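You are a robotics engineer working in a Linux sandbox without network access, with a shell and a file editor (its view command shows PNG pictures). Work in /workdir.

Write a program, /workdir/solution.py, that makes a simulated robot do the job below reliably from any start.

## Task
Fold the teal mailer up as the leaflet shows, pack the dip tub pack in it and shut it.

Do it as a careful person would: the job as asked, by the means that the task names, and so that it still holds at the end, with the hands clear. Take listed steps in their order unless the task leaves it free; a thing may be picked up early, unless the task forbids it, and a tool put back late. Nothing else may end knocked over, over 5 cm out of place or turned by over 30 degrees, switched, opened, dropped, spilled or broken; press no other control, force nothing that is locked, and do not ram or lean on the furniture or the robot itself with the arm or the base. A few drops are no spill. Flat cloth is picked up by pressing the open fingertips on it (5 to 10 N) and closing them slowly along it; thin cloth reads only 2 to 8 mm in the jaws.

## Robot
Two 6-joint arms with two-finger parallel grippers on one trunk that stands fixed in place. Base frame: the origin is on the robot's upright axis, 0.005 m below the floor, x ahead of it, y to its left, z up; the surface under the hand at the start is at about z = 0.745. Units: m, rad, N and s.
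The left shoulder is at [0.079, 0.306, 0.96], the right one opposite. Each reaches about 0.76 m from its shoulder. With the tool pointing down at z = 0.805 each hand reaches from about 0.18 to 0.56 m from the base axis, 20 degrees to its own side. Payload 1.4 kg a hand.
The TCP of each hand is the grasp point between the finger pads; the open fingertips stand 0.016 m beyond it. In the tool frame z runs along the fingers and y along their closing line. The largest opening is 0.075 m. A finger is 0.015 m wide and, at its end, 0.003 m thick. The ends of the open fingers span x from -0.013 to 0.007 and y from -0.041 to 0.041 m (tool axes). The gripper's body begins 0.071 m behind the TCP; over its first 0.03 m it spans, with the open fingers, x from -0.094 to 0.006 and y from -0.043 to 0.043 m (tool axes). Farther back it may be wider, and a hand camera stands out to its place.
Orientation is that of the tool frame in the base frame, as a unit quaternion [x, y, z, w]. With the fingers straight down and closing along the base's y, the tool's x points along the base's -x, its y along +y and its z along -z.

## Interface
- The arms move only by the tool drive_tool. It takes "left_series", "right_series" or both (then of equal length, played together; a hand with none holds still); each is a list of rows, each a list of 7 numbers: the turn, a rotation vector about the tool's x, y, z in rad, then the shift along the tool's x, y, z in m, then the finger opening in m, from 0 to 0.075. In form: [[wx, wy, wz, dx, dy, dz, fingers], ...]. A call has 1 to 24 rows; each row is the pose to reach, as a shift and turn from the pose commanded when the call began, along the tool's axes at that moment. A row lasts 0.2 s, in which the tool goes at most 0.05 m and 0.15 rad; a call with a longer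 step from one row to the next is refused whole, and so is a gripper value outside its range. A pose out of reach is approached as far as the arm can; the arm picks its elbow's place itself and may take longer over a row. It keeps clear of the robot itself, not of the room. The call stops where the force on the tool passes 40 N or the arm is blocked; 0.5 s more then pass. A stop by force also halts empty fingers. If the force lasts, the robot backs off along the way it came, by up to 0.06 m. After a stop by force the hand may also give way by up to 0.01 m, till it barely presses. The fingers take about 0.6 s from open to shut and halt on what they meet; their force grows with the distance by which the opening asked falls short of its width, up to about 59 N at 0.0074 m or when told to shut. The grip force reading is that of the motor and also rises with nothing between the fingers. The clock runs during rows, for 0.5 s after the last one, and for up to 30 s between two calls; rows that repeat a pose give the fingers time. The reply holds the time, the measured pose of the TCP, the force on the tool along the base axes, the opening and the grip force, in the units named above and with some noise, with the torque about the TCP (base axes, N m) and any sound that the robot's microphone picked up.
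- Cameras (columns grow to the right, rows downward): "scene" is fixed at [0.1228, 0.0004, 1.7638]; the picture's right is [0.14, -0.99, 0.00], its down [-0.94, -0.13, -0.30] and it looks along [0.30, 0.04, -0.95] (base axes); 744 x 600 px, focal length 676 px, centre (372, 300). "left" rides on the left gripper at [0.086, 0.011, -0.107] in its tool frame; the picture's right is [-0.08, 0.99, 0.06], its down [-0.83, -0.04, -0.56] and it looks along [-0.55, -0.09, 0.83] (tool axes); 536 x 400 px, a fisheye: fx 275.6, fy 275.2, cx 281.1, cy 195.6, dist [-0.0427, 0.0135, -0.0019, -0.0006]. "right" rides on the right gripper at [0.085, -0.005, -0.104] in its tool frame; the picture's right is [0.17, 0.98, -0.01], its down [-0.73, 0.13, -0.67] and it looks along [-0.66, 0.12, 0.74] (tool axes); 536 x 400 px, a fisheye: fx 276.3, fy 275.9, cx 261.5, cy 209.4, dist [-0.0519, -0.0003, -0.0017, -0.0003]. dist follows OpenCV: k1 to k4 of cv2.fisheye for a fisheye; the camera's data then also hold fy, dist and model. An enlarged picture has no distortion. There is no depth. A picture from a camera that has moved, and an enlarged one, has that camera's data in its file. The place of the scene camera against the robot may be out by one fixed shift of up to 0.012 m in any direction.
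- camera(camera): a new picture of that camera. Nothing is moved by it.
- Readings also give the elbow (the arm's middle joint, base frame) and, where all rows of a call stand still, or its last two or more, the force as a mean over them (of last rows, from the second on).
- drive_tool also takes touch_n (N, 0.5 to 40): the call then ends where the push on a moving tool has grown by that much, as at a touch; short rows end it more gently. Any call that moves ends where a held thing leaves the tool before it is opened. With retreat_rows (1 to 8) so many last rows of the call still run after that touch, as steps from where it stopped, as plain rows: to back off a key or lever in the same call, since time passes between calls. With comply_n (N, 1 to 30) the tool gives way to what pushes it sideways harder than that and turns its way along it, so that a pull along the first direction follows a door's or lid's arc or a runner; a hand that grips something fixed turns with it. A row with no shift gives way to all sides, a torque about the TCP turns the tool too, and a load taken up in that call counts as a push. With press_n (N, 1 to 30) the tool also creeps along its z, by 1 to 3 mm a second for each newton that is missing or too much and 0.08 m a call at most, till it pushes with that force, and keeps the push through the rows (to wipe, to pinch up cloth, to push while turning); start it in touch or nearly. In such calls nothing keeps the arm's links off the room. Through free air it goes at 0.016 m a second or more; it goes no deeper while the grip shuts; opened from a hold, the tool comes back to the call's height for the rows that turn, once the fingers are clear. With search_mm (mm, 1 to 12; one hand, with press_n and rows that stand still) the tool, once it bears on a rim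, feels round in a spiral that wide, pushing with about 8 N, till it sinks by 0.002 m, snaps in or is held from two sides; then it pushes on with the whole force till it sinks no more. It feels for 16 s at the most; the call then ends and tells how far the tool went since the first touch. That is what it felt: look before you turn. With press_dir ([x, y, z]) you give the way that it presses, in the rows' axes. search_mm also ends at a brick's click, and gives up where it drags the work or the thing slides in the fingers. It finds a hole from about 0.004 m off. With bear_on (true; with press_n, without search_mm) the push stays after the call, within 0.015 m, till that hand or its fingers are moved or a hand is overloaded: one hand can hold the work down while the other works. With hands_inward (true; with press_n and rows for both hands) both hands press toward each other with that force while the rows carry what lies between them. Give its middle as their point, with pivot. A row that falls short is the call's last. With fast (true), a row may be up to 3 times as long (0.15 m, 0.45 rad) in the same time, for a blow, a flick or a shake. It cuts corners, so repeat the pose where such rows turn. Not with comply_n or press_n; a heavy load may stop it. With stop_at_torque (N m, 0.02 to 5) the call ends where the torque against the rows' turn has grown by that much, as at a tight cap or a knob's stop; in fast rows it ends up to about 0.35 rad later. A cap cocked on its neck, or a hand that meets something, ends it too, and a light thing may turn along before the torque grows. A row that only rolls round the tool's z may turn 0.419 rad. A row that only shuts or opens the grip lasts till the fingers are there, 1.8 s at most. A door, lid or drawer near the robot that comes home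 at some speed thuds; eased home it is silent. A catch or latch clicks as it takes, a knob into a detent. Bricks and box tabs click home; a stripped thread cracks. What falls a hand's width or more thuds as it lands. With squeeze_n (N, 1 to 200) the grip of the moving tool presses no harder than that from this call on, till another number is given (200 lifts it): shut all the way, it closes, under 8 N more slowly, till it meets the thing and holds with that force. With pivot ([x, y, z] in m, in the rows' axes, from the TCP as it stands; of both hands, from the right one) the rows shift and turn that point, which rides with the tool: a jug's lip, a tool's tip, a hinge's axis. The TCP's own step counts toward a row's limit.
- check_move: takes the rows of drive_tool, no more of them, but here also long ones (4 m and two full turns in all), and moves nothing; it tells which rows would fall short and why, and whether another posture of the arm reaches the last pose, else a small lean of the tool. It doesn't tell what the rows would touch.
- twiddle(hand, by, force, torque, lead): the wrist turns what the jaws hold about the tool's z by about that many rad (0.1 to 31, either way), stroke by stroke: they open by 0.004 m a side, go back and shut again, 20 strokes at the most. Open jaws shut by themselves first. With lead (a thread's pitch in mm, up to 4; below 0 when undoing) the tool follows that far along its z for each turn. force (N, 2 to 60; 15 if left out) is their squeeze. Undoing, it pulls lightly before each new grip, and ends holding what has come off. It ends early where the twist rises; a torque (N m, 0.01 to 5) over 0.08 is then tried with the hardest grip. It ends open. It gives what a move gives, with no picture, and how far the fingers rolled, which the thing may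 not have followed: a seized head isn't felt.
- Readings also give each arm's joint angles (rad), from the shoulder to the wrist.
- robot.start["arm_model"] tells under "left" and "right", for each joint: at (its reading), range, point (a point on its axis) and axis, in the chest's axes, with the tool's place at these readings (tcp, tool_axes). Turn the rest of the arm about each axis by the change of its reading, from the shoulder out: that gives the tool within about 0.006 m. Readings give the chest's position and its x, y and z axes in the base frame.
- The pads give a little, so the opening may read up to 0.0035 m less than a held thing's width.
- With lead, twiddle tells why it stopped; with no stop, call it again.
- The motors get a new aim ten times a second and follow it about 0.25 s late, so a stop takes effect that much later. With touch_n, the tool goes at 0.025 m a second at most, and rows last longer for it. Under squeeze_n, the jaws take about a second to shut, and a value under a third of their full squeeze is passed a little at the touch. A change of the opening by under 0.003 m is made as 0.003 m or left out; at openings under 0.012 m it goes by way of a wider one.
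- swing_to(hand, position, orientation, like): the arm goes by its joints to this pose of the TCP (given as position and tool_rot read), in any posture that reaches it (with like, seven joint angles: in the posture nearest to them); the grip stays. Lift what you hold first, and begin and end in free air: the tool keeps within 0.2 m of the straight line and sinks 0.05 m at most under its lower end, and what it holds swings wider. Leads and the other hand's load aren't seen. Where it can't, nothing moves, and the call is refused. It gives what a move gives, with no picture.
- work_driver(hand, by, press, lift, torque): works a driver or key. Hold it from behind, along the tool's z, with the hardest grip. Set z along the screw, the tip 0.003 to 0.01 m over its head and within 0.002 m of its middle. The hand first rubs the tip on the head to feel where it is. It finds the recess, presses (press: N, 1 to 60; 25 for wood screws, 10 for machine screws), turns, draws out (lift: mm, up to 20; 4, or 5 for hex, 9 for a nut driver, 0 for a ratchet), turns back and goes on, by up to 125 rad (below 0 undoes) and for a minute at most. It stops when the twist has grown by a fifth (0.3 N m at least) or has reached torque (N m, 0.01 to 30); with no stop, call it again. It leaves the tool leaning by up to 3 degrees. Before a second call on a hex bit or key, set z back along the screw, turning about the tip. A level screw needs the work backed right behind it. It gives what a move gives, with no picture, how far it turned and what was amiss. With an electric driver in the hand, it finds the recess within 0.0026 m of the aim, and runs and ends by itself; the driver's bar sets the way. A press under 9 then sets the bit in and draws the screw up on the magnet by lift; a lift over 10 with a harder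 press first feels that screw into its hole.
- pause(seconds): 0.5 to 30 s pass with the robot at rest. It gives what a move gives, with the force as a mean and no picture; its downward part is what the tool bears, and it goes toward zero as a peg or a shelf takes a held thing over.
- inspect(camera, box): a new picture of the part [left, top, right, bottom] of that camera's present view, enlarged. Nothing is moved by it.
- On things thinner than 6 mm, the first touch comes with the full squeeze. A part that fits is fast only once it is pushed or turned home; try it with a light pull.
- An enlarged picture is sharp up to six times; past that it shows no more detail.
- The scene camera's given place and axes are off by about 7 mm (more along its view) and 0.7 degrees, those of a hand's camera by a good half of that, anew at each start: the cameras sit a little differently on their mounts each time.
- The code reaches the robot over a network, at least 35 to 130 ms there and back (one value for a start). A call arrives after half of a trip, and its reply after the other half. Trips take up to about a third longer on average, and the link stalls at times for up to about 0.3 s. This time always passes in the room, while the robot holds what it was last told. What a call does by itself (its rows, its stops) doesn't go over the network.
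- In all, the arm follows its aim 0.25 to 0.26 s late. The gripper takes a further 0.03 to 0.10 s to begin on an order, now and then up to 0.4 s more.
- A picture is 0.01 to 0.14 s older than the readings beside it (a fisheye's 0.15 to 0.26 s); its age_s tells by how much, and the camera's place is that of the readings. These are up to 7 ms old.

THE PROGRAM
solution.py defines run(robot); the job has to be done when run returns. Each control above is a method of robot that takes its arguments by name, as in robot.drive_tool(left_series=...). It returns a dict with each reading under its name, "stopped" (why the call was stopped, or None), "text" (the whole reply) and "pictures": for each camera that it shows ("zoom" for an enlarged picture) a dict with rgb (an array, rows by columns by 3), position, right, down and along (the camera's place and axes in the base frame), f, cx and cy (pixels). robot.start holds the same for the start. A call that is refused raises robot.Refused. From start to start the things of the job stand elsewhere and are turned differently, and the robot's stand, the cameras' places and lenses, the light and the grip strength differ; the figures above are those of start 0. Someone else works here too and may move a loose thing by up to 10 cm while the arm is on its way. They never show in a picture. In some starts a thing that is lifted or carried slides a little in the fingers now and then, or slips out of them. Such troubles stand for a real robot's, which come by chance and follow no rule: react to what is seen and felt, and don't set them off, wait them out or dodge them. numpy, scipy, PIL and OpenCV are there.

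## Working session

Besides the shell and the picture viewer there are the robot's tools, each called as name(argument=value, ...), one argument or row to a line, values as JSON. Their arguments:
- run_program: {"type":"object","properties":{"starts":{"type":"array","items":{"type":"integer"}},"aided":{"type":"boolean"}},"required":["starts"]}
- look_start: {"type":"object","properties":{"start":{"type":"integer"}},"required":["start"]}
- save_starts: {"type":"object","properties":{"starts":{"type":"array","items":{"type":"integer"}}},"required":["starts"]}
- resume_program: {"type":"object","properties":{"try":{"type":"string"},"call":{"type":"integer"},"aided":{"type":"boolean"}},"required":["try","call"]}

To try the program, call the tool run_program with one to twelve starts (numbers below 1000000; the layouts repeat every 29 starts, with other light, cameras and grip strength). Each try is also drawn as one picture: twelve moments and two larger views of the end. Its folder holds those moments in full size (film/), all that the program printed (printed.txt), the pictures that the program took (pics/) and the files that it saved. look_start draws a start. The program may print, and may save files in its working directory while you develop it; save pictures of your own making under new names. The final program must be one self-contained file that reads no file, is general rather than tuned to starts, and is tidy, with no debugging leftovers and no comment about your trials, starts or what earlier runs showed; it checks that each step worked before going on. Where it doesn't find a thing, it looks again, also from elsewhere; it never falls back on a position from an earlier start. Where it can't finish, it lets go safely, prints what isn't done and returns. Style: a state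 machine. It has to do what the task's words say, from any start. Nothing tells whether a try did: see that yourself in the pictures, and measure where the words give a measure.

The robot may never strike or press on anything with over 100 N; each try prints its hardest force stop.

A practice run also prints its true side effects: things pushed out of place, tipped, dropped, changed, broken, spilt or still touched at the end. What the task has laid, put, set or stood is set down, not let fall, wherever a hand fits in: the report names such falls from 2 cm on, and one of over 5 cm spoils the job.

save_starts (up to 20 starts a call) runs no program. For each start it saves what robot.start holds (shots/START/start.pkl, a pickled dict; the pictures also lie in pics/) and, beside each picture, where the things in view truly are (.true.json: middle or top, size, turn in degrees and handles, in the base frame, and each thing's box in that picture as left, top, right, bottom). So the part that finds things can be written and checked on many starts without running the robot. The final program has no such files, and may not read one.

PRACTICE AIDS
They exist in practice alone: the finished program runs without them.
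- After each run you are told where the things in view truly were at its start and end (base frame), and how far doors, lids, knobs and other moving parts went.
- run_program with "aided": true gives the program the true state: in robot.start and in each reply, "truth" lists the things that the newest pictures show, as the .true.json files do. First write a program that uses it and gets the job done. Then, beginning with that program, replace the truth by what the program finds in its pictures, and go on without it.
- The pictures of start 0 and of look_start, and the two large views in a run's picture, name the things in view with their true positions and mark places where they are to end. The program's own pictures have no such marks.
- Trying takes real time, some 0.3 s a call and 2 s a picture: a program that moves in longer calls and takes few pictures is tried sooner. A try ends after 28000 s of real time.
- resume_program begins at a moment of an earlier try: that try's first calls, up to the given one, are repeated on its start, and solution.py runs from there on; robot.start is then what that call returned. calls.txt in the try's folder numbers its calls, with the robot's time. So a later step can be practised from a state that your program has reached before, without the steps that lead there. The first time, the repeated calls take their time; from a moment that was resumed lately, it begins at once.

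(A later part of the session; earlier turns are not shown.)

```bash
cd /workdir && cat src/a_base.py src/b_arm.py
```

```text
import re
from collections import Counter, namedtuple
from copy import deepcopy
from functools import lru_cache, partial

import cv2
import numpy as np
from scipy.optimize import least_squares
from scipy.spatial.transform import Rotation

SIDES = ('left', 'right')
OTHER = {'left': 'right', 'right': 'left'}
SIGN = {'left': -1, 'right': 1}
UP = np.array([0.0, 0.0, 1.0])


def vec(*values):
    return np.array(values, float)


def unit(v):
    return np.asarray(v, float) / (np.linalg.norm(v) + 1e-12)


def dots(a, b):
    return np.sum(a * b, axis=-1)


def skew(a):
    return np.array([[0, -a[2], a[1]], [a[2], 0, -a[0]], [-a[1], a[0], 0]])


def exp_rot(v):
    angle = np.linalg.norm(v) + 1e-12
    K = skew(np.asarray(v) / angle)
    return np.eye(3) + np.sin(angle) * K + (1 - np.cos(angle)) * K @ K


def log_rot(R):
    return Rotation.from_matrix(R).as_rotvec()


def rot_x(degrees):
    return exp_rot([np.radians(degrees), 0, 0])


def rot_y(degrees):
    return exp_rot([0, np.radians(degrees), 0])


def rot_z(degrees):
    return exp_rot([0, 0, np.radians(degrees)])


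def tool_axes(z, x):
    z = unit(z)
    x = unit(np.asarray(x, float) - z * np.dot(x, z))
    return np.column_stack([x, np.cross(z, x), z])


def aim(heading, dip, roll=0):
    """A tool that points inward (-x), turned toward +y by heading and down by dip; roll lifts its camera."""
    level = tool_axes([-1, 0, 0], [0, -1, 0])
    return rot_z(-heading) @ rot_y(-dip) @ rot_x(-roll) @ level


def down(lean):
    """A tool that points down and closes along y. It leans outward (+x), where its camera is."""
    return tool_axes(rot_y(lean) @ -UP, [1, 0, 0])


def finger(axes, toward, gap):
    """The tip, in tool axes, of the finger that stands toward a direction."""
    return vec(0, gap / 2 * np.sign(axes[:, 1] @ toward), 0)

USUAL_TABLE = 741
TIP = vec(0, 0, 16)
STIFFNESS = vec(80, 80, 80, 10, 10, 10) * 1000
DROOP = vec(0, -2.5, -2.5, 0, -1, -1.5) / 1000
SAG = vec(0, 1.5, 1, 8, 8, 8) * 9e-6
HAND_CENTRE = vec(-35, 0, -116)
HULL = vec([-94, 20, -60], [-94, -20, -60], [88, 0, -124], [-94, 45, -116], [-94, -45, -116],
           [6, 45, -87], [6, -45, -87], [6, 45, -116], [6, -45, -116], [-44, 0, -186])
OVER_TABLE = vec(12, 12, 40, 12, 12, 12, 12, 12, 12, 47, 47, 47, 47)
SHELF_EDGE = vec(148, 0, 832)
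OFF_BODY = vec(*[49] * 9, *[66] * 4, *[80] * 10)
CARRIED_BY = np.vstack([np.ones((len(HULL), 6)), np.tri(6, k=-1)[3:]])
EXACT, IN_PLANE, LOOSE = vec(600, 600, 600), vec(600, 10, 600), vec(10, 10, 10)
EASY_POSTURE = vec(0.6, 0.8, 1.3, 0.8, 1.57, 0)

Goal = namedtuple('Goal', 'point axes gap force at firm', defaults=(None, None, None, np.zeros(3), None, None))


class Trouble(Exception):
    """A step did not go as planned."""


class Frame:
    """A place to describe motions from. Its axes may be mirrored, so that one description serves both hands."""

    def __init__(self, origin, axes):
        self.origin, self.axes = np.array(origin, float), np.array(axes, float)

    def world(self, point):
        return self.origin + np.asarray(point, float) @ self.axes.T

    def local(self, point):
        return (point - self.origin) @ self.axes

    def __call__(self, point=None, axes=None, gap=None, force=(0, 0, 0), at=None, firm=None):
        if axes is not None:
            axes = tool_axes(self.axes @ axes[:, 2], self.axes @ axes[:, 0])
        if point is not None:
            point = self.world(point)
            at = np.zeros(3) if at is None else at * vec(1, np.sign(np.linalg.det(self.axes)), 1)
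        return Goal(point, axes, gap, self.axes @ force, at, firm)


class Arm:
    def __init__(self, start, side):
        model, self.side = start['arm_model'][side], side
        chest, turn = vec(*start['chest position']) * 1000, np.array(start['chest axes']).T
        joints = {key: np.delete(model[key], 2, 0) for key in ('at', 'range', 'point', 'axis')}
        self.zero = joints['at']
        self.low, self.high = joints['range'].T
        self.low[1] = max(self.low[1], -0.25)
        self.points = joints['point'] * 1000 @ turn.T + chest
        self.axes = np.array([unit(turn @ axis) for axis in joints['axis']])
        self.tool = Rotation.from_matrix(turn @ np.array(model['tool_axes']).T).as_matrix()
        self.tip = turn @ model['tcp'] * 1000 + chest + self.tool @ TIP
        self.offset, self.table, self.caution = np.zeros(6), USUAL_TABLE, 0

    def chain(self, q):
        R, shift, points, axes = np.eye(3), np.zeros(3), np.zeros((6, 3)), np.zeros((6, 3))
        for i in range(6):
            points[i], axes[i] = R @ self.points[i] + shift, R @ self.axes[i]
            R = R @ exp_rot(self.axes[i] * (q[i] - self.zero[i]))
            shift = points[i] - R @ self.points[i]
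        return R @ self.tip + shift, R @ self.tool, points, axes

    def sag(self, q):
        """How far the hand's weight bends the joints beyond their readings."""
        tip, R, points, axes = self.chain(q)
        return -SAG * np.cross(axes, tip + R @ HAND_CENTRE - points)[:, 2]

    def true(self, q):
        return q + self.offset + self.sag(q)

    def pose(self, q=None):
        return self.chain(self.true(self.q) if q is None else q)[:2]

    def recalibrate(self, offset, table):
        self.offset, self.table = offset, table
        tip, R = self.pose(self.true(self.row[0]))
        self.goal = self.goal._replace(point=tip + R @ self.goal.at, axes=R)

    def levers(self, q):
        tip, _, points, axes = self.chain(q)
        return np.cross(axes, tip - points)

    def read(self, reply):
        self.q = np.delete(reply[self.side + '_joint angles'], 2)
        self.gap = reply[self.side + '_grip_width'] * 1000

    def restart(self, command):
        self.command, self.way = command, np.sign(command - self.q)
        self.goal = Goal(*self.pose(), self.gap, np.zeros(3), np.zeros(3), LOOSE)
        self.row = self.q, self.gap, np.zeros(3)

    def misfit(self, q, goal):
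        """How far a posture is from the goal, and how deep in the table, the robot's shelf and the joints' ends."""
        tip, R, points, axes = self.chain(q)
        point = tip + R @ goal.at
        hull = np.vstack([tip + HULL @ R.T, points[3:]])
        moves = np.cross(axes, hull[:, None] - points) * CARRIED_BY[..., None]
        low = np.minimum(hull[:, 2] - self.table - OVER_TABLE, 0)
        aimed = hull + (np.cross(axes, tip - points) @ goal.force / STIFFNESS - self.offset) @ moves
        away = np.vstack([np.maximum(aimed - SHELF_EDGE, 0) * [1, 0, 1], aimed[:len(HULL)] - self.points[1]])
        distance = np.linalg.norm(away, axis=1) + 1e-9
        near = np.minimum(distance - OFF_BODY - self.caution, 0)
        past = q - np.clip(q, self.low + self.offset + 0.09, self.high + self.offset - 0.09)
        errors = np.r_[3 * (point - goal.point), goal.firm * log_rot(goal.axes.T @ R), low, near, 300 * past]
        half = goal.axes @ exp_rot(errors[3:6] / goal.firm / 2)
        slopes = np.vstack([3 * np.cross(axes, point - points).T, goal.firm[:, None] * (axes @ half).T,
                            moves[..., 2] * (low < 0)[:, None],
                            np.einsum('ijk,ik->ij', np.vstack([moves, moves[:len(HULL)]]), away)
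                             * ((near < 0) / distance)[:, None],
                            np.diag(300 * (past != 0))])
        return errors, slopes

    def solve(self, goal, q):
        """The true joint angles that meet a goal best, and what they leave unmet (mm)."""
        errors, slopes = self.misfit(q, goal)
        damping = 30.0
        for _ in range(150):
            step = -np.linalg.solve(slopes.T @ slopes + damping * np.eye(6), slopes.T @ errors)
            if np.abs(step).max() < 1e-4:
                break
            trial = q + step * min(1, 0.3 / np.abs(step).max())
            e, s = self.misfit(trial, goal)
            trial = trial - np.linalg.solve(s.T @ s + 3000 * np.eye(6), s.T @ e)
            e, s = self.misfit(trial, goal)
            if e @ e < errors @ errors:
                q, errors, slopes, damping = trial, e, s, damping / 3
            else:
                damping = damping * 5 + 30
        return q, np.linalg.norm(errors * np.r_[np.ones(3), goal.firm > 100, np.ones(len(errors) - 6)])

    def slack(self, q):
        return vec(5, 11 + 16 * max(0, np.sin(q[1])), 12, 12, 13, 10) / 1000

    def push(self):
        """The force that the fingertips exert, from how far the joints trail their command."""
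        band = self.slack(self.q)
        lag = (self.command - self.q - DROOP) / band - self.way
        return np.linalg.lstsq(self.levers(self.q) / (STIFFNESS * band)[:, None], lag, rcond=None)[0]

    def lag(self):
        tip, R = self.pose()
        return self.goal.point - tip - R @ self.goal.at

    def force_for(self, shift):
        levers = self.levers(self.q)
        return np.linalg.solve(levers.T / STIFFNESS @ levers + np.eye(3) / 2, shift)

    def plan(self, goals, step, by_joints=False):
        """Rows of (joint readings, gap, force) through the goals, and the last goal as it will be met."""
        last, q, rows = self.goal, self.true(self.q), []
        for goal in goals:
            if goal.axes is not None and goal.firm is None:
                goal = goal._replace(firm=LOOSE)
            goal = Goal(*[old if new is None else new for old, new in zip(last, goal)])
            begin = q
            end, unmet = self.solve(goal, EASY_POSTURE if by_joints else q)
            if unmet > 6:
                raise Trouble(f'the {self.side} hand cannot reach {goal.point.round()}')
            goal = goal._replace(axes=self.pose(end)[1])
            turn = log_rot(last.axes.T @ goal.axes)
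            swing = np.abs(end - begin)
            count = max(1, np.linalg.norm(goal.point - last.point) / step, np.linalg.norm(turn) / 0.1,
                        np.linalg.norm(goal.force - last.force) / 2.5, abs(goal.gap - last.gap) / 20,
                        by_joints * max(swing[:3].sum() / 0.07, swing.sum() / 0.13))
            for t in np.linspace(0, 1, int(np.ceil(count)) + 1)[1:]:
                between = Goal(*[a + (b - a) * t for a, b in zip(last, goal)])
                between = between._replace(axes=last.axes @ exp_rot(turn * t), firm=np.minimum(last.firm, goal.firm))
                q = begin + (end - begin) * t if by_joints or t == 1 else self.solve(between, q)[0]
                rows.append((2 * q - self.true(q), between.gap, between.force))
            last = goal
        return rows, last

    def commands(self, rows, q):
        """Joint commands that lead the soft, sticking joints along the rows, in steps that the robot accepts."""
        last, way, commands = self.command, self.way, []
        for row in rows:
            wanted, gap, force = row
            change = wanted - q
            moves = (np.abs(change) > 0.002) | (change * way > 0)
            way, q = np.where(moves, np.sign(change), way), np.where(moves, wanted, q)
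            command = wanted + DROOP + way * self.slack(q) + self.levers(wanted) @ force / STIFFNESS
            command = np.clip(command, self.low + 0.01, self.high - 0.01)
            (p0, R0), (p1, R1) = self.pose(last), self.pose(command)
            count = int(max(np.linalg.norm(p1 - p0) / 45, np.linalg.norm(log_rot(R0.T @ R1)) / 0.14)) + 1
            commands += [(last + (command - last) * (i + 1) / count, gap, way, row) for i in range(count)]
            last = command
        return commands

    def series(self, commands):
        """The commands as rows for drive_tool."""
        p0, R0 = self.pose(self.command)
        rows = []
        for q, gap, *_ in commands:
            p, R = self.pose(q)
            shift = R0.T @ (p - R @ TIP - p0) + TIP
            rows.append(np.r_[log_rot(R0.T @ R), shift / 1000, np.clip(gap, 0, 75) / 1000].tolist())
        return rows


class Hands:
    def __init__(self, robot):
        self.robot, self.clicks = robot, 0
        self.arms = {side: Arm(robot.start, side) for side in SIDES}
        self.take(robot.start)
        for arm in self.arms.values():
            arm.restart(arm.q)

    def take(self, reply):
        self.reply = reply
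        self.clicks += reply.get('heard', '').count('click')
        for arm in self.arms.values():
            arm.read(reply)

    def series(self, commands, numbers):
        return {side + '_series': self.arms[side].series([rows[min(i, len(rows) - 1)] for i in numbers])
                for side, rows in commands.items()}

    def go(self, goals, step=30, by_joints=False, **options):
        """Move one hand or both through their goals, step mm a row."""
        for caution in (0, 8, 16, 28):
            for side in goals:
                self.arms[side].caution = caution
            plans = {side: self.arms[side].plan(path, step, by_joints) for side, path in goals.items()}
            commands = {side: self.arms[side].commands(rows, self.arms[side].q) for side, (rows, _) in plans.items()}
            count = max(map(len, commands.values())) + 1
            samples = np.linspace(0, count - 1, min(count, 24)).round().astype(int)
            text = self.robot.check_move(**self.series(commands, samples))['text']
            if 'short' not in text:
                break
        else:
            raise Trouble('the robot is in its own way')
        while count:
            self.take(self.robot.drive_tool(**self.series(commands, range(min(count, 24))), **options))
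            stop = self.reply['stopped']
            done = int(re.search(r'row (\d+)|$', stop)[1] or 24) if stop else 24
            count = max(0, count - done)
            for side, rows in commands.items():
                arm = self.arms[side]
                arm.command, _, arm.way, arm.row = rows[:done][-1]
                commands[side] = rows[done:] or rows[-1:]
            if stop and 'left the tool' not in stop:
                for arm in self.arms.values():
                    arm.restart(arm.q)
                raise Trouble('a move was ' + stop)
            if stop:
                for side, arm in self.arms.items():
                    arm.command = arm.q
                    commands[side] = arm.commands([row for *_, row in commands.get(side, [[arm.row]])], arm.row[0])
                count = max(map(len, commands.values())) + 1
        for side, (_, goal) in plans.items():
            self.arms[side].goal = goal

    def move(self, side, *goals, **options):
        self.go({side: goals}, **options)

    def follow(self, side, goals, limit, **options):
        """Go through the goals one by one, adding up to limit newtons where the hand lags behind."""
        arm, extra = self.arms[side], np.zeros(3)
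        for goal in goals:
            for _ in range(3):
                self.move(side, goal._replace(force=goal.force + extra), **options)
                lag = arm.lag()
                extra += 0.7 * arm.force_for(lag)
                extra *= limit / max(limit, np.linalg.norm(extra))
                if np.linalg.norm(lag) < 5:
                    break

    def settle(self, side):
        """Accept the place where the hand has come to rest as its goal."""
        arm = self.arms[side]
        tip, R = arm.pose()
        arm.goal = arm.goal._replace(point=tip + R @ arm.goal.at)
        return arm.goal.point

    def wait(self, seconds):
        self.take(self.robot.pause(seconds=seconds))

    def park(self, side):
        arm = self.arms[side]
        position, R = vec(200, -500 * SIGN[side], 980), tool_axes(-UP, [-0.6, SIGN[side], 0])
        self.take(self.robot.swing_to(hand=side, position=(position / 1000).tolist(),
                                      orientation=Rotation.from_matrix(R).as_quat().tolist()))
        arm.restart(arm.solve(Goal(position, R, at=-TIP, firm=EXACT), arm.q)[0])
```

```bash
cd /workdir && cat src/c_model.py src/d_see.py
```

```text
RIM = 6.6
PARTS = ('front ear', 'back ear', 'outer', 'rim', 'inner', 'wing')
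PANELS = ['floor', 'front', 'back', 'lid', 'flap'] + [f'{side} {part}' for side in SIDES for part in PARTS]
PARENT = [0, 0, 0, 2, 3, 1, 2, 0, 7, 8, 3, 1, 2, 0, 13, 14, 3]
CARRIES = np.linalg.matrix_power(np.eye(len(PANELS)) + np.eye(len(PANELS))[:, PARENT], 3) > 0
USUAL_SIZE = vec(99, 54, 59)


def mirrored(outline, factors):
    return np.roll(np.array(outline, float)[::-1], 2, 0) * factors


def outlines(a, w, H):
    """The panels of a flat blank (x to the right, y to the lid) whose floor measures 2a by 2w and whose walls
    are H high. Each outline runs anticlockwise and begins with the panel's hinge."""
    top, far = w + H, 3 * w + H - 3
    wall, lid, flap = a - 3, a - 10.7, a - 15.7
    ear, wing, radius = w - 4.5, H - 9.7, 0.42 * (H - 6)
    rim, inner, end = a + H, a + H + RIM, a + 2 * H + RIM - 1.2
    arc = [vec(np.cos(t), np.sin(t)) for t in np.linspace(0, np.pi, 9)]
    corner = vec(flap - radius, far + H - 6 - radius) + radius * np.array(arc[:5])
    notch = vec(0, -top) + 11 * np.array(arc[::-2])
    back_ear = [(wall, top - 1.5), (wall, w + 3), (wall + ear - 4, w + 3), (wall + ear, w + 7),
                (wall + ear, w + 0.705 * H), (wall + ear / 2, top - 3.5)]
    taper = vec((0.45, 0.11), (0.7, 0.23), (1, 0.445)) * (wing, far - top) + (lid, top)
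    middle = [[(-a, -w), (a, -w), (a, w), (-a, w)],
              [(wall, -w), (-wall, -w), (-wall, -top), *notch, (wall, -top)],
              [(-wall, w), (wall, w), (wall, top), (-wall, top)],
              [(-lid, top), (lid, top), (lid, far), (-lid, far)],
              [(-flap, far), (flap, far), *corner, *corner[::-1] * (-1, 1)]]
    right = [mirrored(back_ear, (1, -1)), back_ear,
             [(a, w + 1.3), (a, -w - 1.3), (rim, -w - 1.3), (rim, w + 1.3)],
             [(rim, w - 2.7), (rim, 2.7 - w), (inner, 3 - w), (inner, w - 3)],
             [(inner, w - 3), (inner, 3 - w), (end, 5.8 - w), (end, w - 5.8)],
             [(lid, far - 7), (lid, top + 2.5), (lid + 0.15 * wing, top + 3.5), *taper, (lid + wing, far - 24.5)]]
    return [np.array(outline, float) for outline in middle + [mirrored(part, (-1, 1)) for part in right] + right]


@lru_cache(4)
def stencils(*size):
    """One image a panel, a pixel a millimetre, with the floor's middle at (300, 300)."""
    images = np.zeros((len(PANELS), 650, 650), np.uint8)
    for image, outline in zip(images, outlines(*size)):
        cv2.fillPoly(image, [np.int32(np.round(outline + 300))], 1)
    return images > 0


def edge_samples():
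    """Points along the panels' edges: the panel, the mix of corners, the way outward and whether it is a fold."""
    shapes, samples = outlines(*USUAL_SIZE), []
    corners = np.split(np.eye(sum(map(len, shapes))), np.cumsum([len(shape) for shape in shapes]))
    for panel, shape in enumerate(shapes):
        children = [np.float32(child) for child, parent in zip(shapes[1:], PARENT[1:]) if parent == panel]
        for i in range(len(shape)):
            along = shape[i] - shape[i - 1]
            outward, count = unit([along[1], -along[0], 0]), max(1, round(np.linalg.norm(along) / 6))
            for t in (np.arange(count) + 0.5) / count:
                beyond = shape[i] - t * along + outward[:2] / 2
                if all(cv2.pointPolygonTest(child, tuple(beyond), False) < 0 for child in children):
                    samples.append((panel, (1 - t) * corners[panel][i] + t * corners[panel][i - 1], outward, i == 1))
    return [np.array(column) for column in zip(*samples)]


EDGE_PANEL, EDGE_MIX, EDGE_OUTWARD, EDGE_IS_FOLD = edge_samples()


def table_frame(height, slope_x, slope_y):
    """The base frame, brought up to the table top as the arms find it."""
    axes, middle = exp_rot([slope_y / 1000, -slope_x / 1000, 0]), vec(400, 0, 0)
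    return Frame(middle + height * UP - axes @ middle, axes)


class Mailer:
    """The mailer's shape. Its values are the size (3), the table's height and slopes, the place of the back
    wall's hinge (x, y, yaw), its lift off the table (z, pitch, roll) and the angles of the hinges."""

    def __init__(self, values):
        self.size, table, (x, y, yaw, lift, pitch, roll) = values[:3], table_frame(*values[3:6]), values[6:12]
        self.outlines = outlines(*self.size)
        R = table.axes @ rot_z(yaw) @ rot_y(-roll) @ rot_x(-pitch)
        axes, origins = [R], [table.world([x, y, 1.5 + lift]) - R[:, 1] * self.size[1]]
        for outline, parent, angle in zip(self.outlines[1:], PARENT[1:], values[12:]):
            hinge, along = np.r_[outline[0], 0], unit(np.r_[outline[1] - outline[0], 0])
            axes.append(axes[parent] @ exp_rot(along * np.radians(angle)))
            origins.append(origins[parent] + (axes[parent] - axes[-1]) @ hinge)
        self.axes, self.origins = np.array(axes), np.array(origins)
        self.corners = [origin + outline @ R[:, :2].T for origin, outline, R in zip(origins, self.outlines, axes)]
        self.points = EDGE_MIX @ np.vstack(self.corners)

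    def frame(self, side='right', panel='floor'):
        """The frame in which that panel lies as in the flat blank, with x toward that side."""
        i = PANELS.index(panel)
        return Frame(self.origins[i], self.axes[i] * (SIGN[side], 1, 1))

    def depths(self, eye, points):
        """How far behind each point the line of sight first meets a panel."""
        rays = (points - eye) @ self.axes
        eyes = (eye - self.origins)[:, None] @ self.axes
        reach = -eyes[..., 2] / (rays[..., 2] + 1e-9)
        hit = np.clip(eyes[..., :2] + reach[..., None] * rays[..., :2] + 300.5, 0, 649).astype(int)
        meets = stencils(*self.size.round())[np.arange(len(PANELS))[:, None], hit[..., 1], hit[..., 0]] & (reach > 0)
        return (np.where(meets, reach, np.inf).min(0) - 1) * np.linalg.norm(points - eye, axis=1)

    def edges(self, eye, focal):
        """Where teal ends as seen from the eye: the points, the way out of the teal, and which of them show."""
        axes, distance = self.axes[EDGE_PANEL], np.linalg.norm(eye - self.points, axis=1)
        sight = (eye - self.points) / distance[:, None]
        outward = np.einsum('ijk,ik->ij', axes, EDGE_OUTWARD)
        face = axes[..., 2] * np.sign(dots(axes[..., 2], sight) + 1e-9)[:, None]
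        cut = dots(outward, sight) * ~EDGE_IS_FOLD
        across = np.cross(np.cross(face, outward), sight)
        length = np.linalg.norm(across, axis=1) + 1e-9
        across *= (np.sign(dots(across, outward - np.sign(cut)[:, None] * face)) / length)[:, None]
        points = self.points + 1.5 * np.where(EDGE_IS_FOLD[:, None], across, face)
        outer = self.depths(eye, points + (3 + 3 * np.maximum(cut, 0))[:, None] * across)
        inner = self.depths(eye, points - 2 * across)
        bare = np.isinf(outer) | ((outer > -6) & (cut > 0.3) & (3 * cut * focal / distance > 2))
        return points, across, bare & np.isfinite(inner) & (self.depths(eye, points) > -4) & (length > 0.3)


FINGERTIP = vec(5.2, 39, -0.8)
SHAPE = 11 + len(PANELS)
PLAY = vec(2.5, 1.5, 2, 4, 3.5, 4) / 1000
ON_TABLE = (0.2, 0.2, 0.2)
SPREADS = {'size': (6, 5, 5), 'table': (10, 7, 4), 'place': (20, 20, 3), 'lift': ON_TABLE,
           **{hinge: (0.3,) for hinge in PANELS[1:]},
           'scene': (14, 10, 11, 0.009, 0.012, 0.008),
           **{side: (0.4, 0.4, 0.4, 0.005, 0.005, 0.005) for side in SIDES},
           **{side + ' joints': (0.02, 0.02, 0.025, 0.03, 0.03, 0.03) for side in SIDES},
           **{side + ' play': PLAY for side in SIDES}}
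INDEX = dict(zip(SPREADS, np.split(np.arange(sum(map(len, SPREADS.values()))),
                                   np.cumsum([len(spread) for spread in SPREADS.values()]))))
FINGER_BALLS = vec((0, 2, -6, 7), (-6, 3, -18, 12), (-15, 4, -34, 19), (-22, 8, -62, 28), (-65, 6, -68, 26))
HAND_BALLS = vec((-44, 0, -108, 60), (-44, 0, -165, 42), (88, 0, -124, 21), (58, 0, -135, 13), (30, 0, -145, 13))


def colours(rgb):
    """How teal each pixel is (teal is above zero), and which pixels are red."""
    red, green, blue = cv2.split(cv2.GaussianBlur(np.float32(rgb), (0, 0), 0.7))
    return (green + blue - 2 * red) / (green + blue + 24) - 0.25, (red > 1.45 * green + 10) & (blue > 0.8 * green)


class View:
    """A picture, with the camera that took it and the arms as they stood."""

    def __init__(self, name, picture, arms, white):
        self.name, self.rgb, self.arms = name, picture['rgb'], arms
        self.postures = {side: (arm.q + arm.sag(arm.q), arm.gap) for side, arm in arms.items()}
        self.focal = vec(picture['f'], picture.get('fy', picture['f']))
        self.centre = vec(picture['cx'], picture['cy']) - 0.5
        self.fisheye = np.r_[1, picture['dist']][::-1] if picture.get('model') == 'fisheye' else None
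        eye = vec(*picture['position']) * 1000
        axes = Rotation.from_matrix(np.column_stack([picture[k] for k in ('right', 'down', 'along')])).as_matrix()
        self.carrier = Frame(*arms[name].pose(arms[name].q)) if name in arms else Frame(eye, np.eye(3))
        self.mount = Frame(self.carrier.local(eye), self.carrier.axes.T @ axes)
        self.teal, self.red = colours(self.rgb / white)

    def camera(self, values):
        """Where the camera truly is."""
        carrier, error = self.carrier, values[INDEX[self.name]]
        if self.name in self.arms:
            offset = values[INDEX[self.name + ' joints']] + values[INDEX[self.name + ' play']]
            carrier = Frame(*self.arms[self.name].pose(self.postures[self.name][0] + offset))
        R = carrier.axes @ exp_rot(error[3:])
        return Frame(carrier.origin + R @ (self.mount.origin + error[:3]), R @ self.mount.axes)

    def bulge(self, angle):
        return np.polyval(self.fisheye, np.minimum(angle, 1.4) ** 2)

    def pixels(self, points):
        """The pixels of points given in the camera's own axes."""
        if self.fisheye is None:
            return points[..., :2] / np.maximum(points[..., 2:], 1e-3) * self.focal + self.centre
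        r = np.hypot(points[..., 0], points[..., 1]) + 1e-12
        angle = np.arctan2(r, points[..., 2])
        return points[..., :2] * (angle * self.bulge(angle) / r)[..., None] * self.focal + self.centre

    def on_table(self, values, mask, height):
        """The places (x, y) at that height over the table which the marked pixels show."""
        camera, table = self.camera(values), table_frame(*values[INDEX['table']])
        flat = (np.argwhere(cv2.erode(np.uint8(mask), np.ones((3, 3))))[:, ::-1] - self.centre) / self.focal
        r = np.linalg.norm(flat, axis=1) + 1e-12
        angle = np.arctan(r)
        for _ in range(0 if self.fisheye is None else 12):
            angle = r / self.bulge(angle)
        rays = np.c_[flat * (np.sin(angle) / r)[:, None], np.cos(angle)] @ camera.axes.T @ table.axes
        eye = table.local(camera.origin)
        places = eye[:2] + rays[:, :2] * ((height - eye[2]) / np.minimum(rays[:, 2:], -0.01))
        return places[np.all(np.abs(places - (600, 50)) < (450, 600), 1)]

    def sample(self, image, pixels):
        return cv2.remap(image, np.float32(pixels), None, cv2.INTER_LINEAR, borderMode=cv2.BORDER_REPLICATE)

    def balls(self, values):
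        """Balls (x, y, z, radius) that cover both arms."""
        balls = []
        for side, (q, gap) in self.postures.items():
            tip, R, joints, _ = self.arms[side].chain(q + values[INDEX[side + ' joints']])
            finger = FINGER_BALLS + (0, gap / 2, 0, 0)
            hand = np.vstack([finger, finger * (1, -1, 1, 1), HAND_BALLS[:2 if side == self.name else None]])
            links = np.vstack([np.linspace(joints[i], joints[i + 1], count) for i, count in enumerate((2, 7, 7, 2, 2))])
            balls += [np.c_[tip + hand[:, :3] @ R.T, hand[:, 3]], np.c_[links, np.full(len(links), 48)]]
        return np.vstack(balls)

    def sees(self, values, points):
        """Which points lie in the picture and are hidden neither by the arms nor by the robot's shelf."""
        camera, balls = self.camera(values), self.balls(values)
        local = camera.local(points)
        pixels, distance = self.pixels(local), np.linalg.norm(local, axis=1)
        centres = camera.local(balls[:, :3])
        along = local @ centres.T / distance[:, None]
        hidden = (dots(centres, centres) - along ** 2 < balls[:, 3] ** 2) & (along > 0) & (along < distance[:, None])
        rise = (880 - points[:, 2]) / max(camera.origin[2] - self.arms['left'].table, 1)
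        shelf = (self.name == 'scene') & (points[:, 0] + rise * (camera.origin[0] - points[:, 0]) < 165)
        framed = np.all((pixels > 4) & (pixels < vec(*self.rgb.shape[1::-1]) - 5), 1) & (local[:, 2] > 0.6 * distance)
        return framed & ~hidden.any(1) & ~shelf

    def edges(self, values, mailer):
        """The numbers, points and ways outward of the mailer's edge samples that this picture should show."""
        points, across, shown = mailer.edges(self.camera(values).origin, self.focal[0])
        numbers = np.flatnonzero(shown)[self.sees(values, points[shown])]
        return numbers, points[numbers], across[numbers]

    def misses(self, camera, points, across, reach):
        """How far outward of each point the nearest end of teal lies; infinite where there is none in reach."""
        if not len(points):
            return np.zeros(0)
        pixels = self.pixels(camera.local(points))
        way = self.pixels(camera.local(points + across)) - pixels
        steps = np.linspace(-1, 1, 61) * np.reshape(reach, (-1, 1))
        teal = self.sample(self.teal, pixels[:, None] + steps[..., None] * way[:, None])
        before, after = teal[:, :-1], teal[:, 1:]
        ends = steps[:, :-1] + np.diff(steps) * before / np.maximum(before - after, 1e-6)
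        ends = np.where((before > 0) & (after <= 0), ends, np.inf)
        return ends[np.arange(len(ends)), np.abs(ends).argmin(1)]

    def fingertip(self, image, tip):
        """The pixel at which the dark finger ends that should end at tip (tool axes)."""
        pixel, root = self.pixels(self.mount.local(vec(tip, tip + (-4, 2 * np.sign(tip[1]), -12))))
        along = unit(pixel - root)
        s, t = np.mgrid[-45:30:0.25, -40:40:0.25]
        grid = pixel + s[..., None] * along + t[..., None] * (-along[1], along[0])
        patch = self.sample(image, grid)
        dark = np.percentile(patch[:40], 10)
        level = dark + 0.35 * (np.percentile(patch[-100:], 20) - dark)
        for _ in range(2):
            labels = cv2.connectedComponents(np.uint8(patch < level))[1]
            finger = labels == np.bincount(labels[:40].ravel(), minlength=2)[1:].argmax() + 1
            end = finger & (s > s[finger].max() - 2.5)
            beside = (np.hypot(s - s[end].mean(), t - t[end].mean()) < 6) & ~finger
            level = dark + 0.45 * (np.median(patch[beside]) - dark)
        return grid[end].mean(0)


def white_of(rgb):
    """The colour cast of a picture of the mostly grey room."""
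    pixels = rgb[::4, ::4].reshape(-1, 3).astype(float)
    pixels = pixels[(pixels.min(1) > 40) & (pixels.min(1) > 0.55 * pixels.max(1))]
    return np.median(pixels / pixels.mean(1, keepdims=True), 0)


def mount_shift(views):
    """How far a hand's camera sits from its given place, from where its pictures show the open fingertips."""
    view, tips = views[0], FINGERTIP * vec((1, 1, 1), (1, -1, 1))
    image = cv2.GaussianBlur(np.float32(np.percentile([v.rgb[..., 1] for v in views], 75, axis=0)), (0, 0), 0.6)
    found = np.array([view.fingertip(image, tip) for tip in tips])
    return least_squares(lambda shift: (view.pixels(view.mount.local(tips - shift)) - found).ravel(), np.zeros(3)).x


class Belief:
    """A Gaussian estimate of the mailer's shape and of how far the cameras and the joints' readings are off."""

    def __init__(self):
        self.cov = np.diag(np.concatenate(list(SPREADS.values())) ** 2)
        self.values = np.zeros(len(self.cov))
        self.values[:9] = *USUAL_SIZE, USUAL_TABLE, -6, 0, 400, 0, -90
        self.slop = dict.fromkeys(PANELS[1:], 0.3)

    def __getitem__(self, name):
        return self.values[INDEX[name]].squeeze()[()]

    def expect(self, name, value, spread):
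        i = INDEX[name]
        self.values[i], self.cov[i], self.cov[:, i] = value, 0, 0
        self.loosen(name, spread)

    def loosen(self, name, spread):
        self.cov[INDEX[name], INDEX[name]] += np.square(spread)

    def fold(self, hinges, angles, slop):
        """Take these hinges to stand at these angles, and to move by about slop from one look to the next."""
        for hinge, angle in np.broadcast(hinges, angles):
            self.values[INDEX[hinge]], self.slop[hinge] = angle, slop

    def put(self, floor, shift, turn):
        """Take the mailer's floor to lie in that frame, give or take so many millimetres and degrees."""
        table = table_frame(*self['table'])
        x, y, z = table.local(floor.world([0, self['size'][1], 0]))
        yaw, roll, pitch = Rotation.from_matrix(table.axes.T @ floor.axes).as_euler('ZYX', degrees=True)
        self.expect('place', (x, y, yaw), (shift, shift, turn))
        self.expect('lift', (z - 1.5, -pitch, -roll), np.where([z > 3, abs(pitch) > 1, z > 3], (shift, turn, turn), ON_TABLE))

    def slopes(self, view, values, moves, points, across):
        """How each value moves edge points outward in a picture; moves tells that for the mailer's own."""
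        camera, slopes = view.camera(values), np.zeros((len(points), len(values)))
        slopes[:, :SHAPE] = np.einsum('kij,ij->ik', moves, across)
        levers = np.cross(points - camera.origin, across)
        for i in np.concatenate([INDEX.get(view.name + part, []) for part in ('', ' joints', ' play')]).astype(int):
            moved = view.camera(values + 1e-4 * np.eye(len(values))[i])
            turn = (moved.axes @ camera.axes.T)[(2, 0, 1), (1, 2, 0)]
            slopes[:, i] = -(across @ (moved.origin - camera.origin) + levers @ turn) / 1e-4
        return slopes

    def fit(self, views):
        """The values and covariance that lay the mailer's edges on those of the pictures."""
        values, known = self.values, np.linalg.inv(self.cov)
        for doubt in (2.5, 2.5, 2, 1.5, 1, 0.7, 0.45, 0.3, 0.15, 0.07, 0, 0):
            mailer = Mailer(values)
            moves = np.array([Mailer(values[:SHAPE] + 0.01 * row).points - mailer.points for row in np.eye(SHAPE)]) * 100
            weight, pull = known, known @ (self.values - values)
            for view in views:
                camera, (numbers, points, across) = view.camera(values), view.edges(values, mailer)
                slopes = self.slopes(view, values, moves[:, numbers], points, across)
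                pixel = np.linalg.norm(points - camera.origin, axis=1) / view.focal[0]
                reach = 2.5 + pixel + doubt * np.sqrt(dots(slopes @ self.cov, slopes))
                misses = np.minimum(view.misses(camera, points, across, reach), reach)
                trust = slopes.T * ((1 - (misses / reach) ** 2) / (0.3 * reach + pixel)) ** 2
                weight, pull = weight + trust @ slopes, pull + trust @ misses
            values = values + np.linalg.solve(weight, pull)
        return values, np.linalg.inv(weight)

    def agreement(self, views, values, reach=2):
        """For each panel, how many of its edge samples the pictures should show and how many they do."""
        mailer, counts = Mailer(values), np.zeros((2, len(PANELS)))
        for view in views:
            numbers, points, across = view.edges(values, mailer)
            found = np.isfinite(view.misses(view.camera(values), points, across, reach))
            counts += [np.bincount(EDGE_PANEL[chosen], minlength=len(PANELS)) for chosen in (numbers, numbers[found])]
        return counts

    def score(self, views, values, reach):
        shown, found = self.agreement(views, values, reach).sum(1)
        return found - 0.6 * (shown - found)

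    def scan(self, views, values, hinge):
        """How much better the pictures are met with this hinge at quite another angle, and that angle."""
        step = {'back': 2, 'lid': 2.5, 'outer': 3}.get(hinge.split()[-1], 5)
        trial, gains = values.copy(), []
        for angle in np.arange(-2 * step, 125, step):
            trial[INDEX[hinge]] = angle
            gains.append((self.score(views, trial, 4) - min(abs(angle - self[hinge]) / self.slop[hinge], 8), angle))
        return max(gains)[0] - self.score(views, values, 4), max(gains)[1]

    def update(self, views):
        """Take in new pictures if they show the mailer, and tell whether they do."""
        for side in SIDES:
            self.expect(side + ' play', 0, PLAY)
        for hinge, slop in self.slop.items():
            self.expect(hinge, self[hinge], slop)
        guess = deepcopy(self)
        for _ in range(5):
            values, cov = guess.fit(views)
            shown, found = guess.agreement(views, values) @ CARRIES.T
            doubtful = [hinge for hinge, missed, met in zip(PANELS, shown - found, found)
                        if self.slop.get(hinge, 0) >= 1 and missed > max(3, 0.6 * met)]
            gain, angle, hinge = max([(*guess.scan(views, values, hinge), hinge) for hinge in doubtful], default=(0, 0, 0))
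            if gain < 4:
                break
            guess.expect(hinge, angle, 3)
        if found[0] < 20 + 0.5 * shown[0]:
            return False
        self.values, self.cov = values, cov
        return True

    def search(self, view):
        """Find the mailer anywhere on the table in a picture from above."""
        cell, camera, level = 4, view.camera(self.values), self['table'][0]
        grid = np.mgrid[0:1000:cell, -600:700:cell].transpose(1, 2, 0)
        points = np.c_[grid.reshape(-1, 2), np.full(grid.size // 2, level)]
        teal = view.sample(view.teal, view.pixels(camera.local(points)).reshape(grid.shape))
        votes = np.float32(np.where(teal > 0, 1, -1) * view.sees(self.values, points).reshape(teal.shape))
        for turns in (np.arange(-180, 180, 4), np.arange(-6, 7)):
            tries = []
            for turn in turns:
                values = self.values.copy()
                values[INDEX['place'][2]] += turn
                shadow = np.zeros((151, 151), np.float32)
                for corners in Mailer(values).corners:
                    cast = corners + (corners - camera.origin) * (corners[:, 2:] - level) / (camera.origin - corners)[:, 2:]
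                    cv2.fillPoly(shadow, [np.int32((cast[:, :2] - self['place'][:2])[:, ::-1] / cell + 75.5)], 1)
                scores = cv2.filter2D(votes, -1, shadow, borderType=cv2.BORDER_CONSTANT)
                tries.append((scores.max(), *points[scores.argmax(), :2], values[INDEX['place'][2]]))
            self.expect('place', max(tries)[1:], (15, 15, 3))


class Eyes:
    """Takes pictures and keeps the belief, and with it the arms' calibration, up to date."""

    def __init__(self, robot, hands):
        self.robot, self.hands, self.belief = robot, hands, Belief()
        self.white = {name: white_of(picture['rgb']) for name, picture in robot.start['pictures'].items()}
        self.overview = None

    def view(self, name, box=None):
        reply = self.robot.inspect(camera=name, box=box) if box else self.robot.camera(camera=name)
        return View(name, reply['pictures']['zoom' if box else name], self.hands.arms, self.white[name])

    def close_up(self):
        """The scene camera's picture of the mailer, enlarged."""
        values, view = self.belief.values, self.overview
        pixels = view.pixels(view.camera(values).local(Mailer(values).points))
        box = np.clip([pixels.min(0) - 30, pixels.max(0) + 30], 0, view.rgb.shape[1::-1])
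        return self.view('scene', box.astype(int).ravel().tolist())

    def take_in(self, views):
        if not self.belief.update(views):
            raise Trouble('the mailer does not look as expected')
        for side, arm in self.hands.arms.items():
            arm.recalibrate(self.belief[side + ' joints'] + self.belief[side + ' play'] / 2, self.belief['table'][0])

    def look(self, shift=4):
        """Measure the mailer, which may have shifted by some millimetres."""
        self.belief.loosen('place', (shift, shift, shift / 3))
        self.take_in([self.close_up(), *map(self.view, SIDES)])

    def find(self, *helpers):
        """Find the mailer wherever it is, with the help of those hands' cameras."""
        self.overview = self.view('scene')
        self.belief.search(self.overview)
        self.take_in([self.close_up(), *map(self.view, helpers)])

    def calibrate(self, pairs):
        """Learn the errors of both arms from pairs of their pictures of the flat blank."""
        for views in zip(*pairs):
            self.belief.values[INDEX[views[0].name][:3]] = mount_shift(views)
        for pair in pairs:
            self.take_in(pair)

    def pack(self, view):
        """The place (x, y, yaw) of the pack, if the picture shows all its red lids."""
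        red = view.on_table(self.belief.values, view.red, 37)
        for middle in red[::len(red) // 8 + 1]:
            near = np.float32(red[np.linalg.norm(red - middle, axis=1) < 140])
            (x, y), sides, yaw = cv2.minAreaRect(near)
            if 112 < max(sides) < 145 and 32 < min(sides) < 56:
                return vec(x, y, yaw + 90 * np.argmax(sides))
        return None

    def leaflet(self):
        """The outline on the table of the teal that is not the mailer's: the leaflet's drawings."""
        values = self.belief.values
        teal = self.overview.on_table(values, self.overview.teal > 0, 30)[::7]
        blank = cv2.convexHull(np.float32(Mailer(values).points[:, :2]))
        others = [p for p in teal if p[0] > self.belief['place'][0] and cv2.pointPolygonTest(blank, p, True) < -25]
        return cv2.convexHull(np.float32(others + [(2000, 0)]))
```

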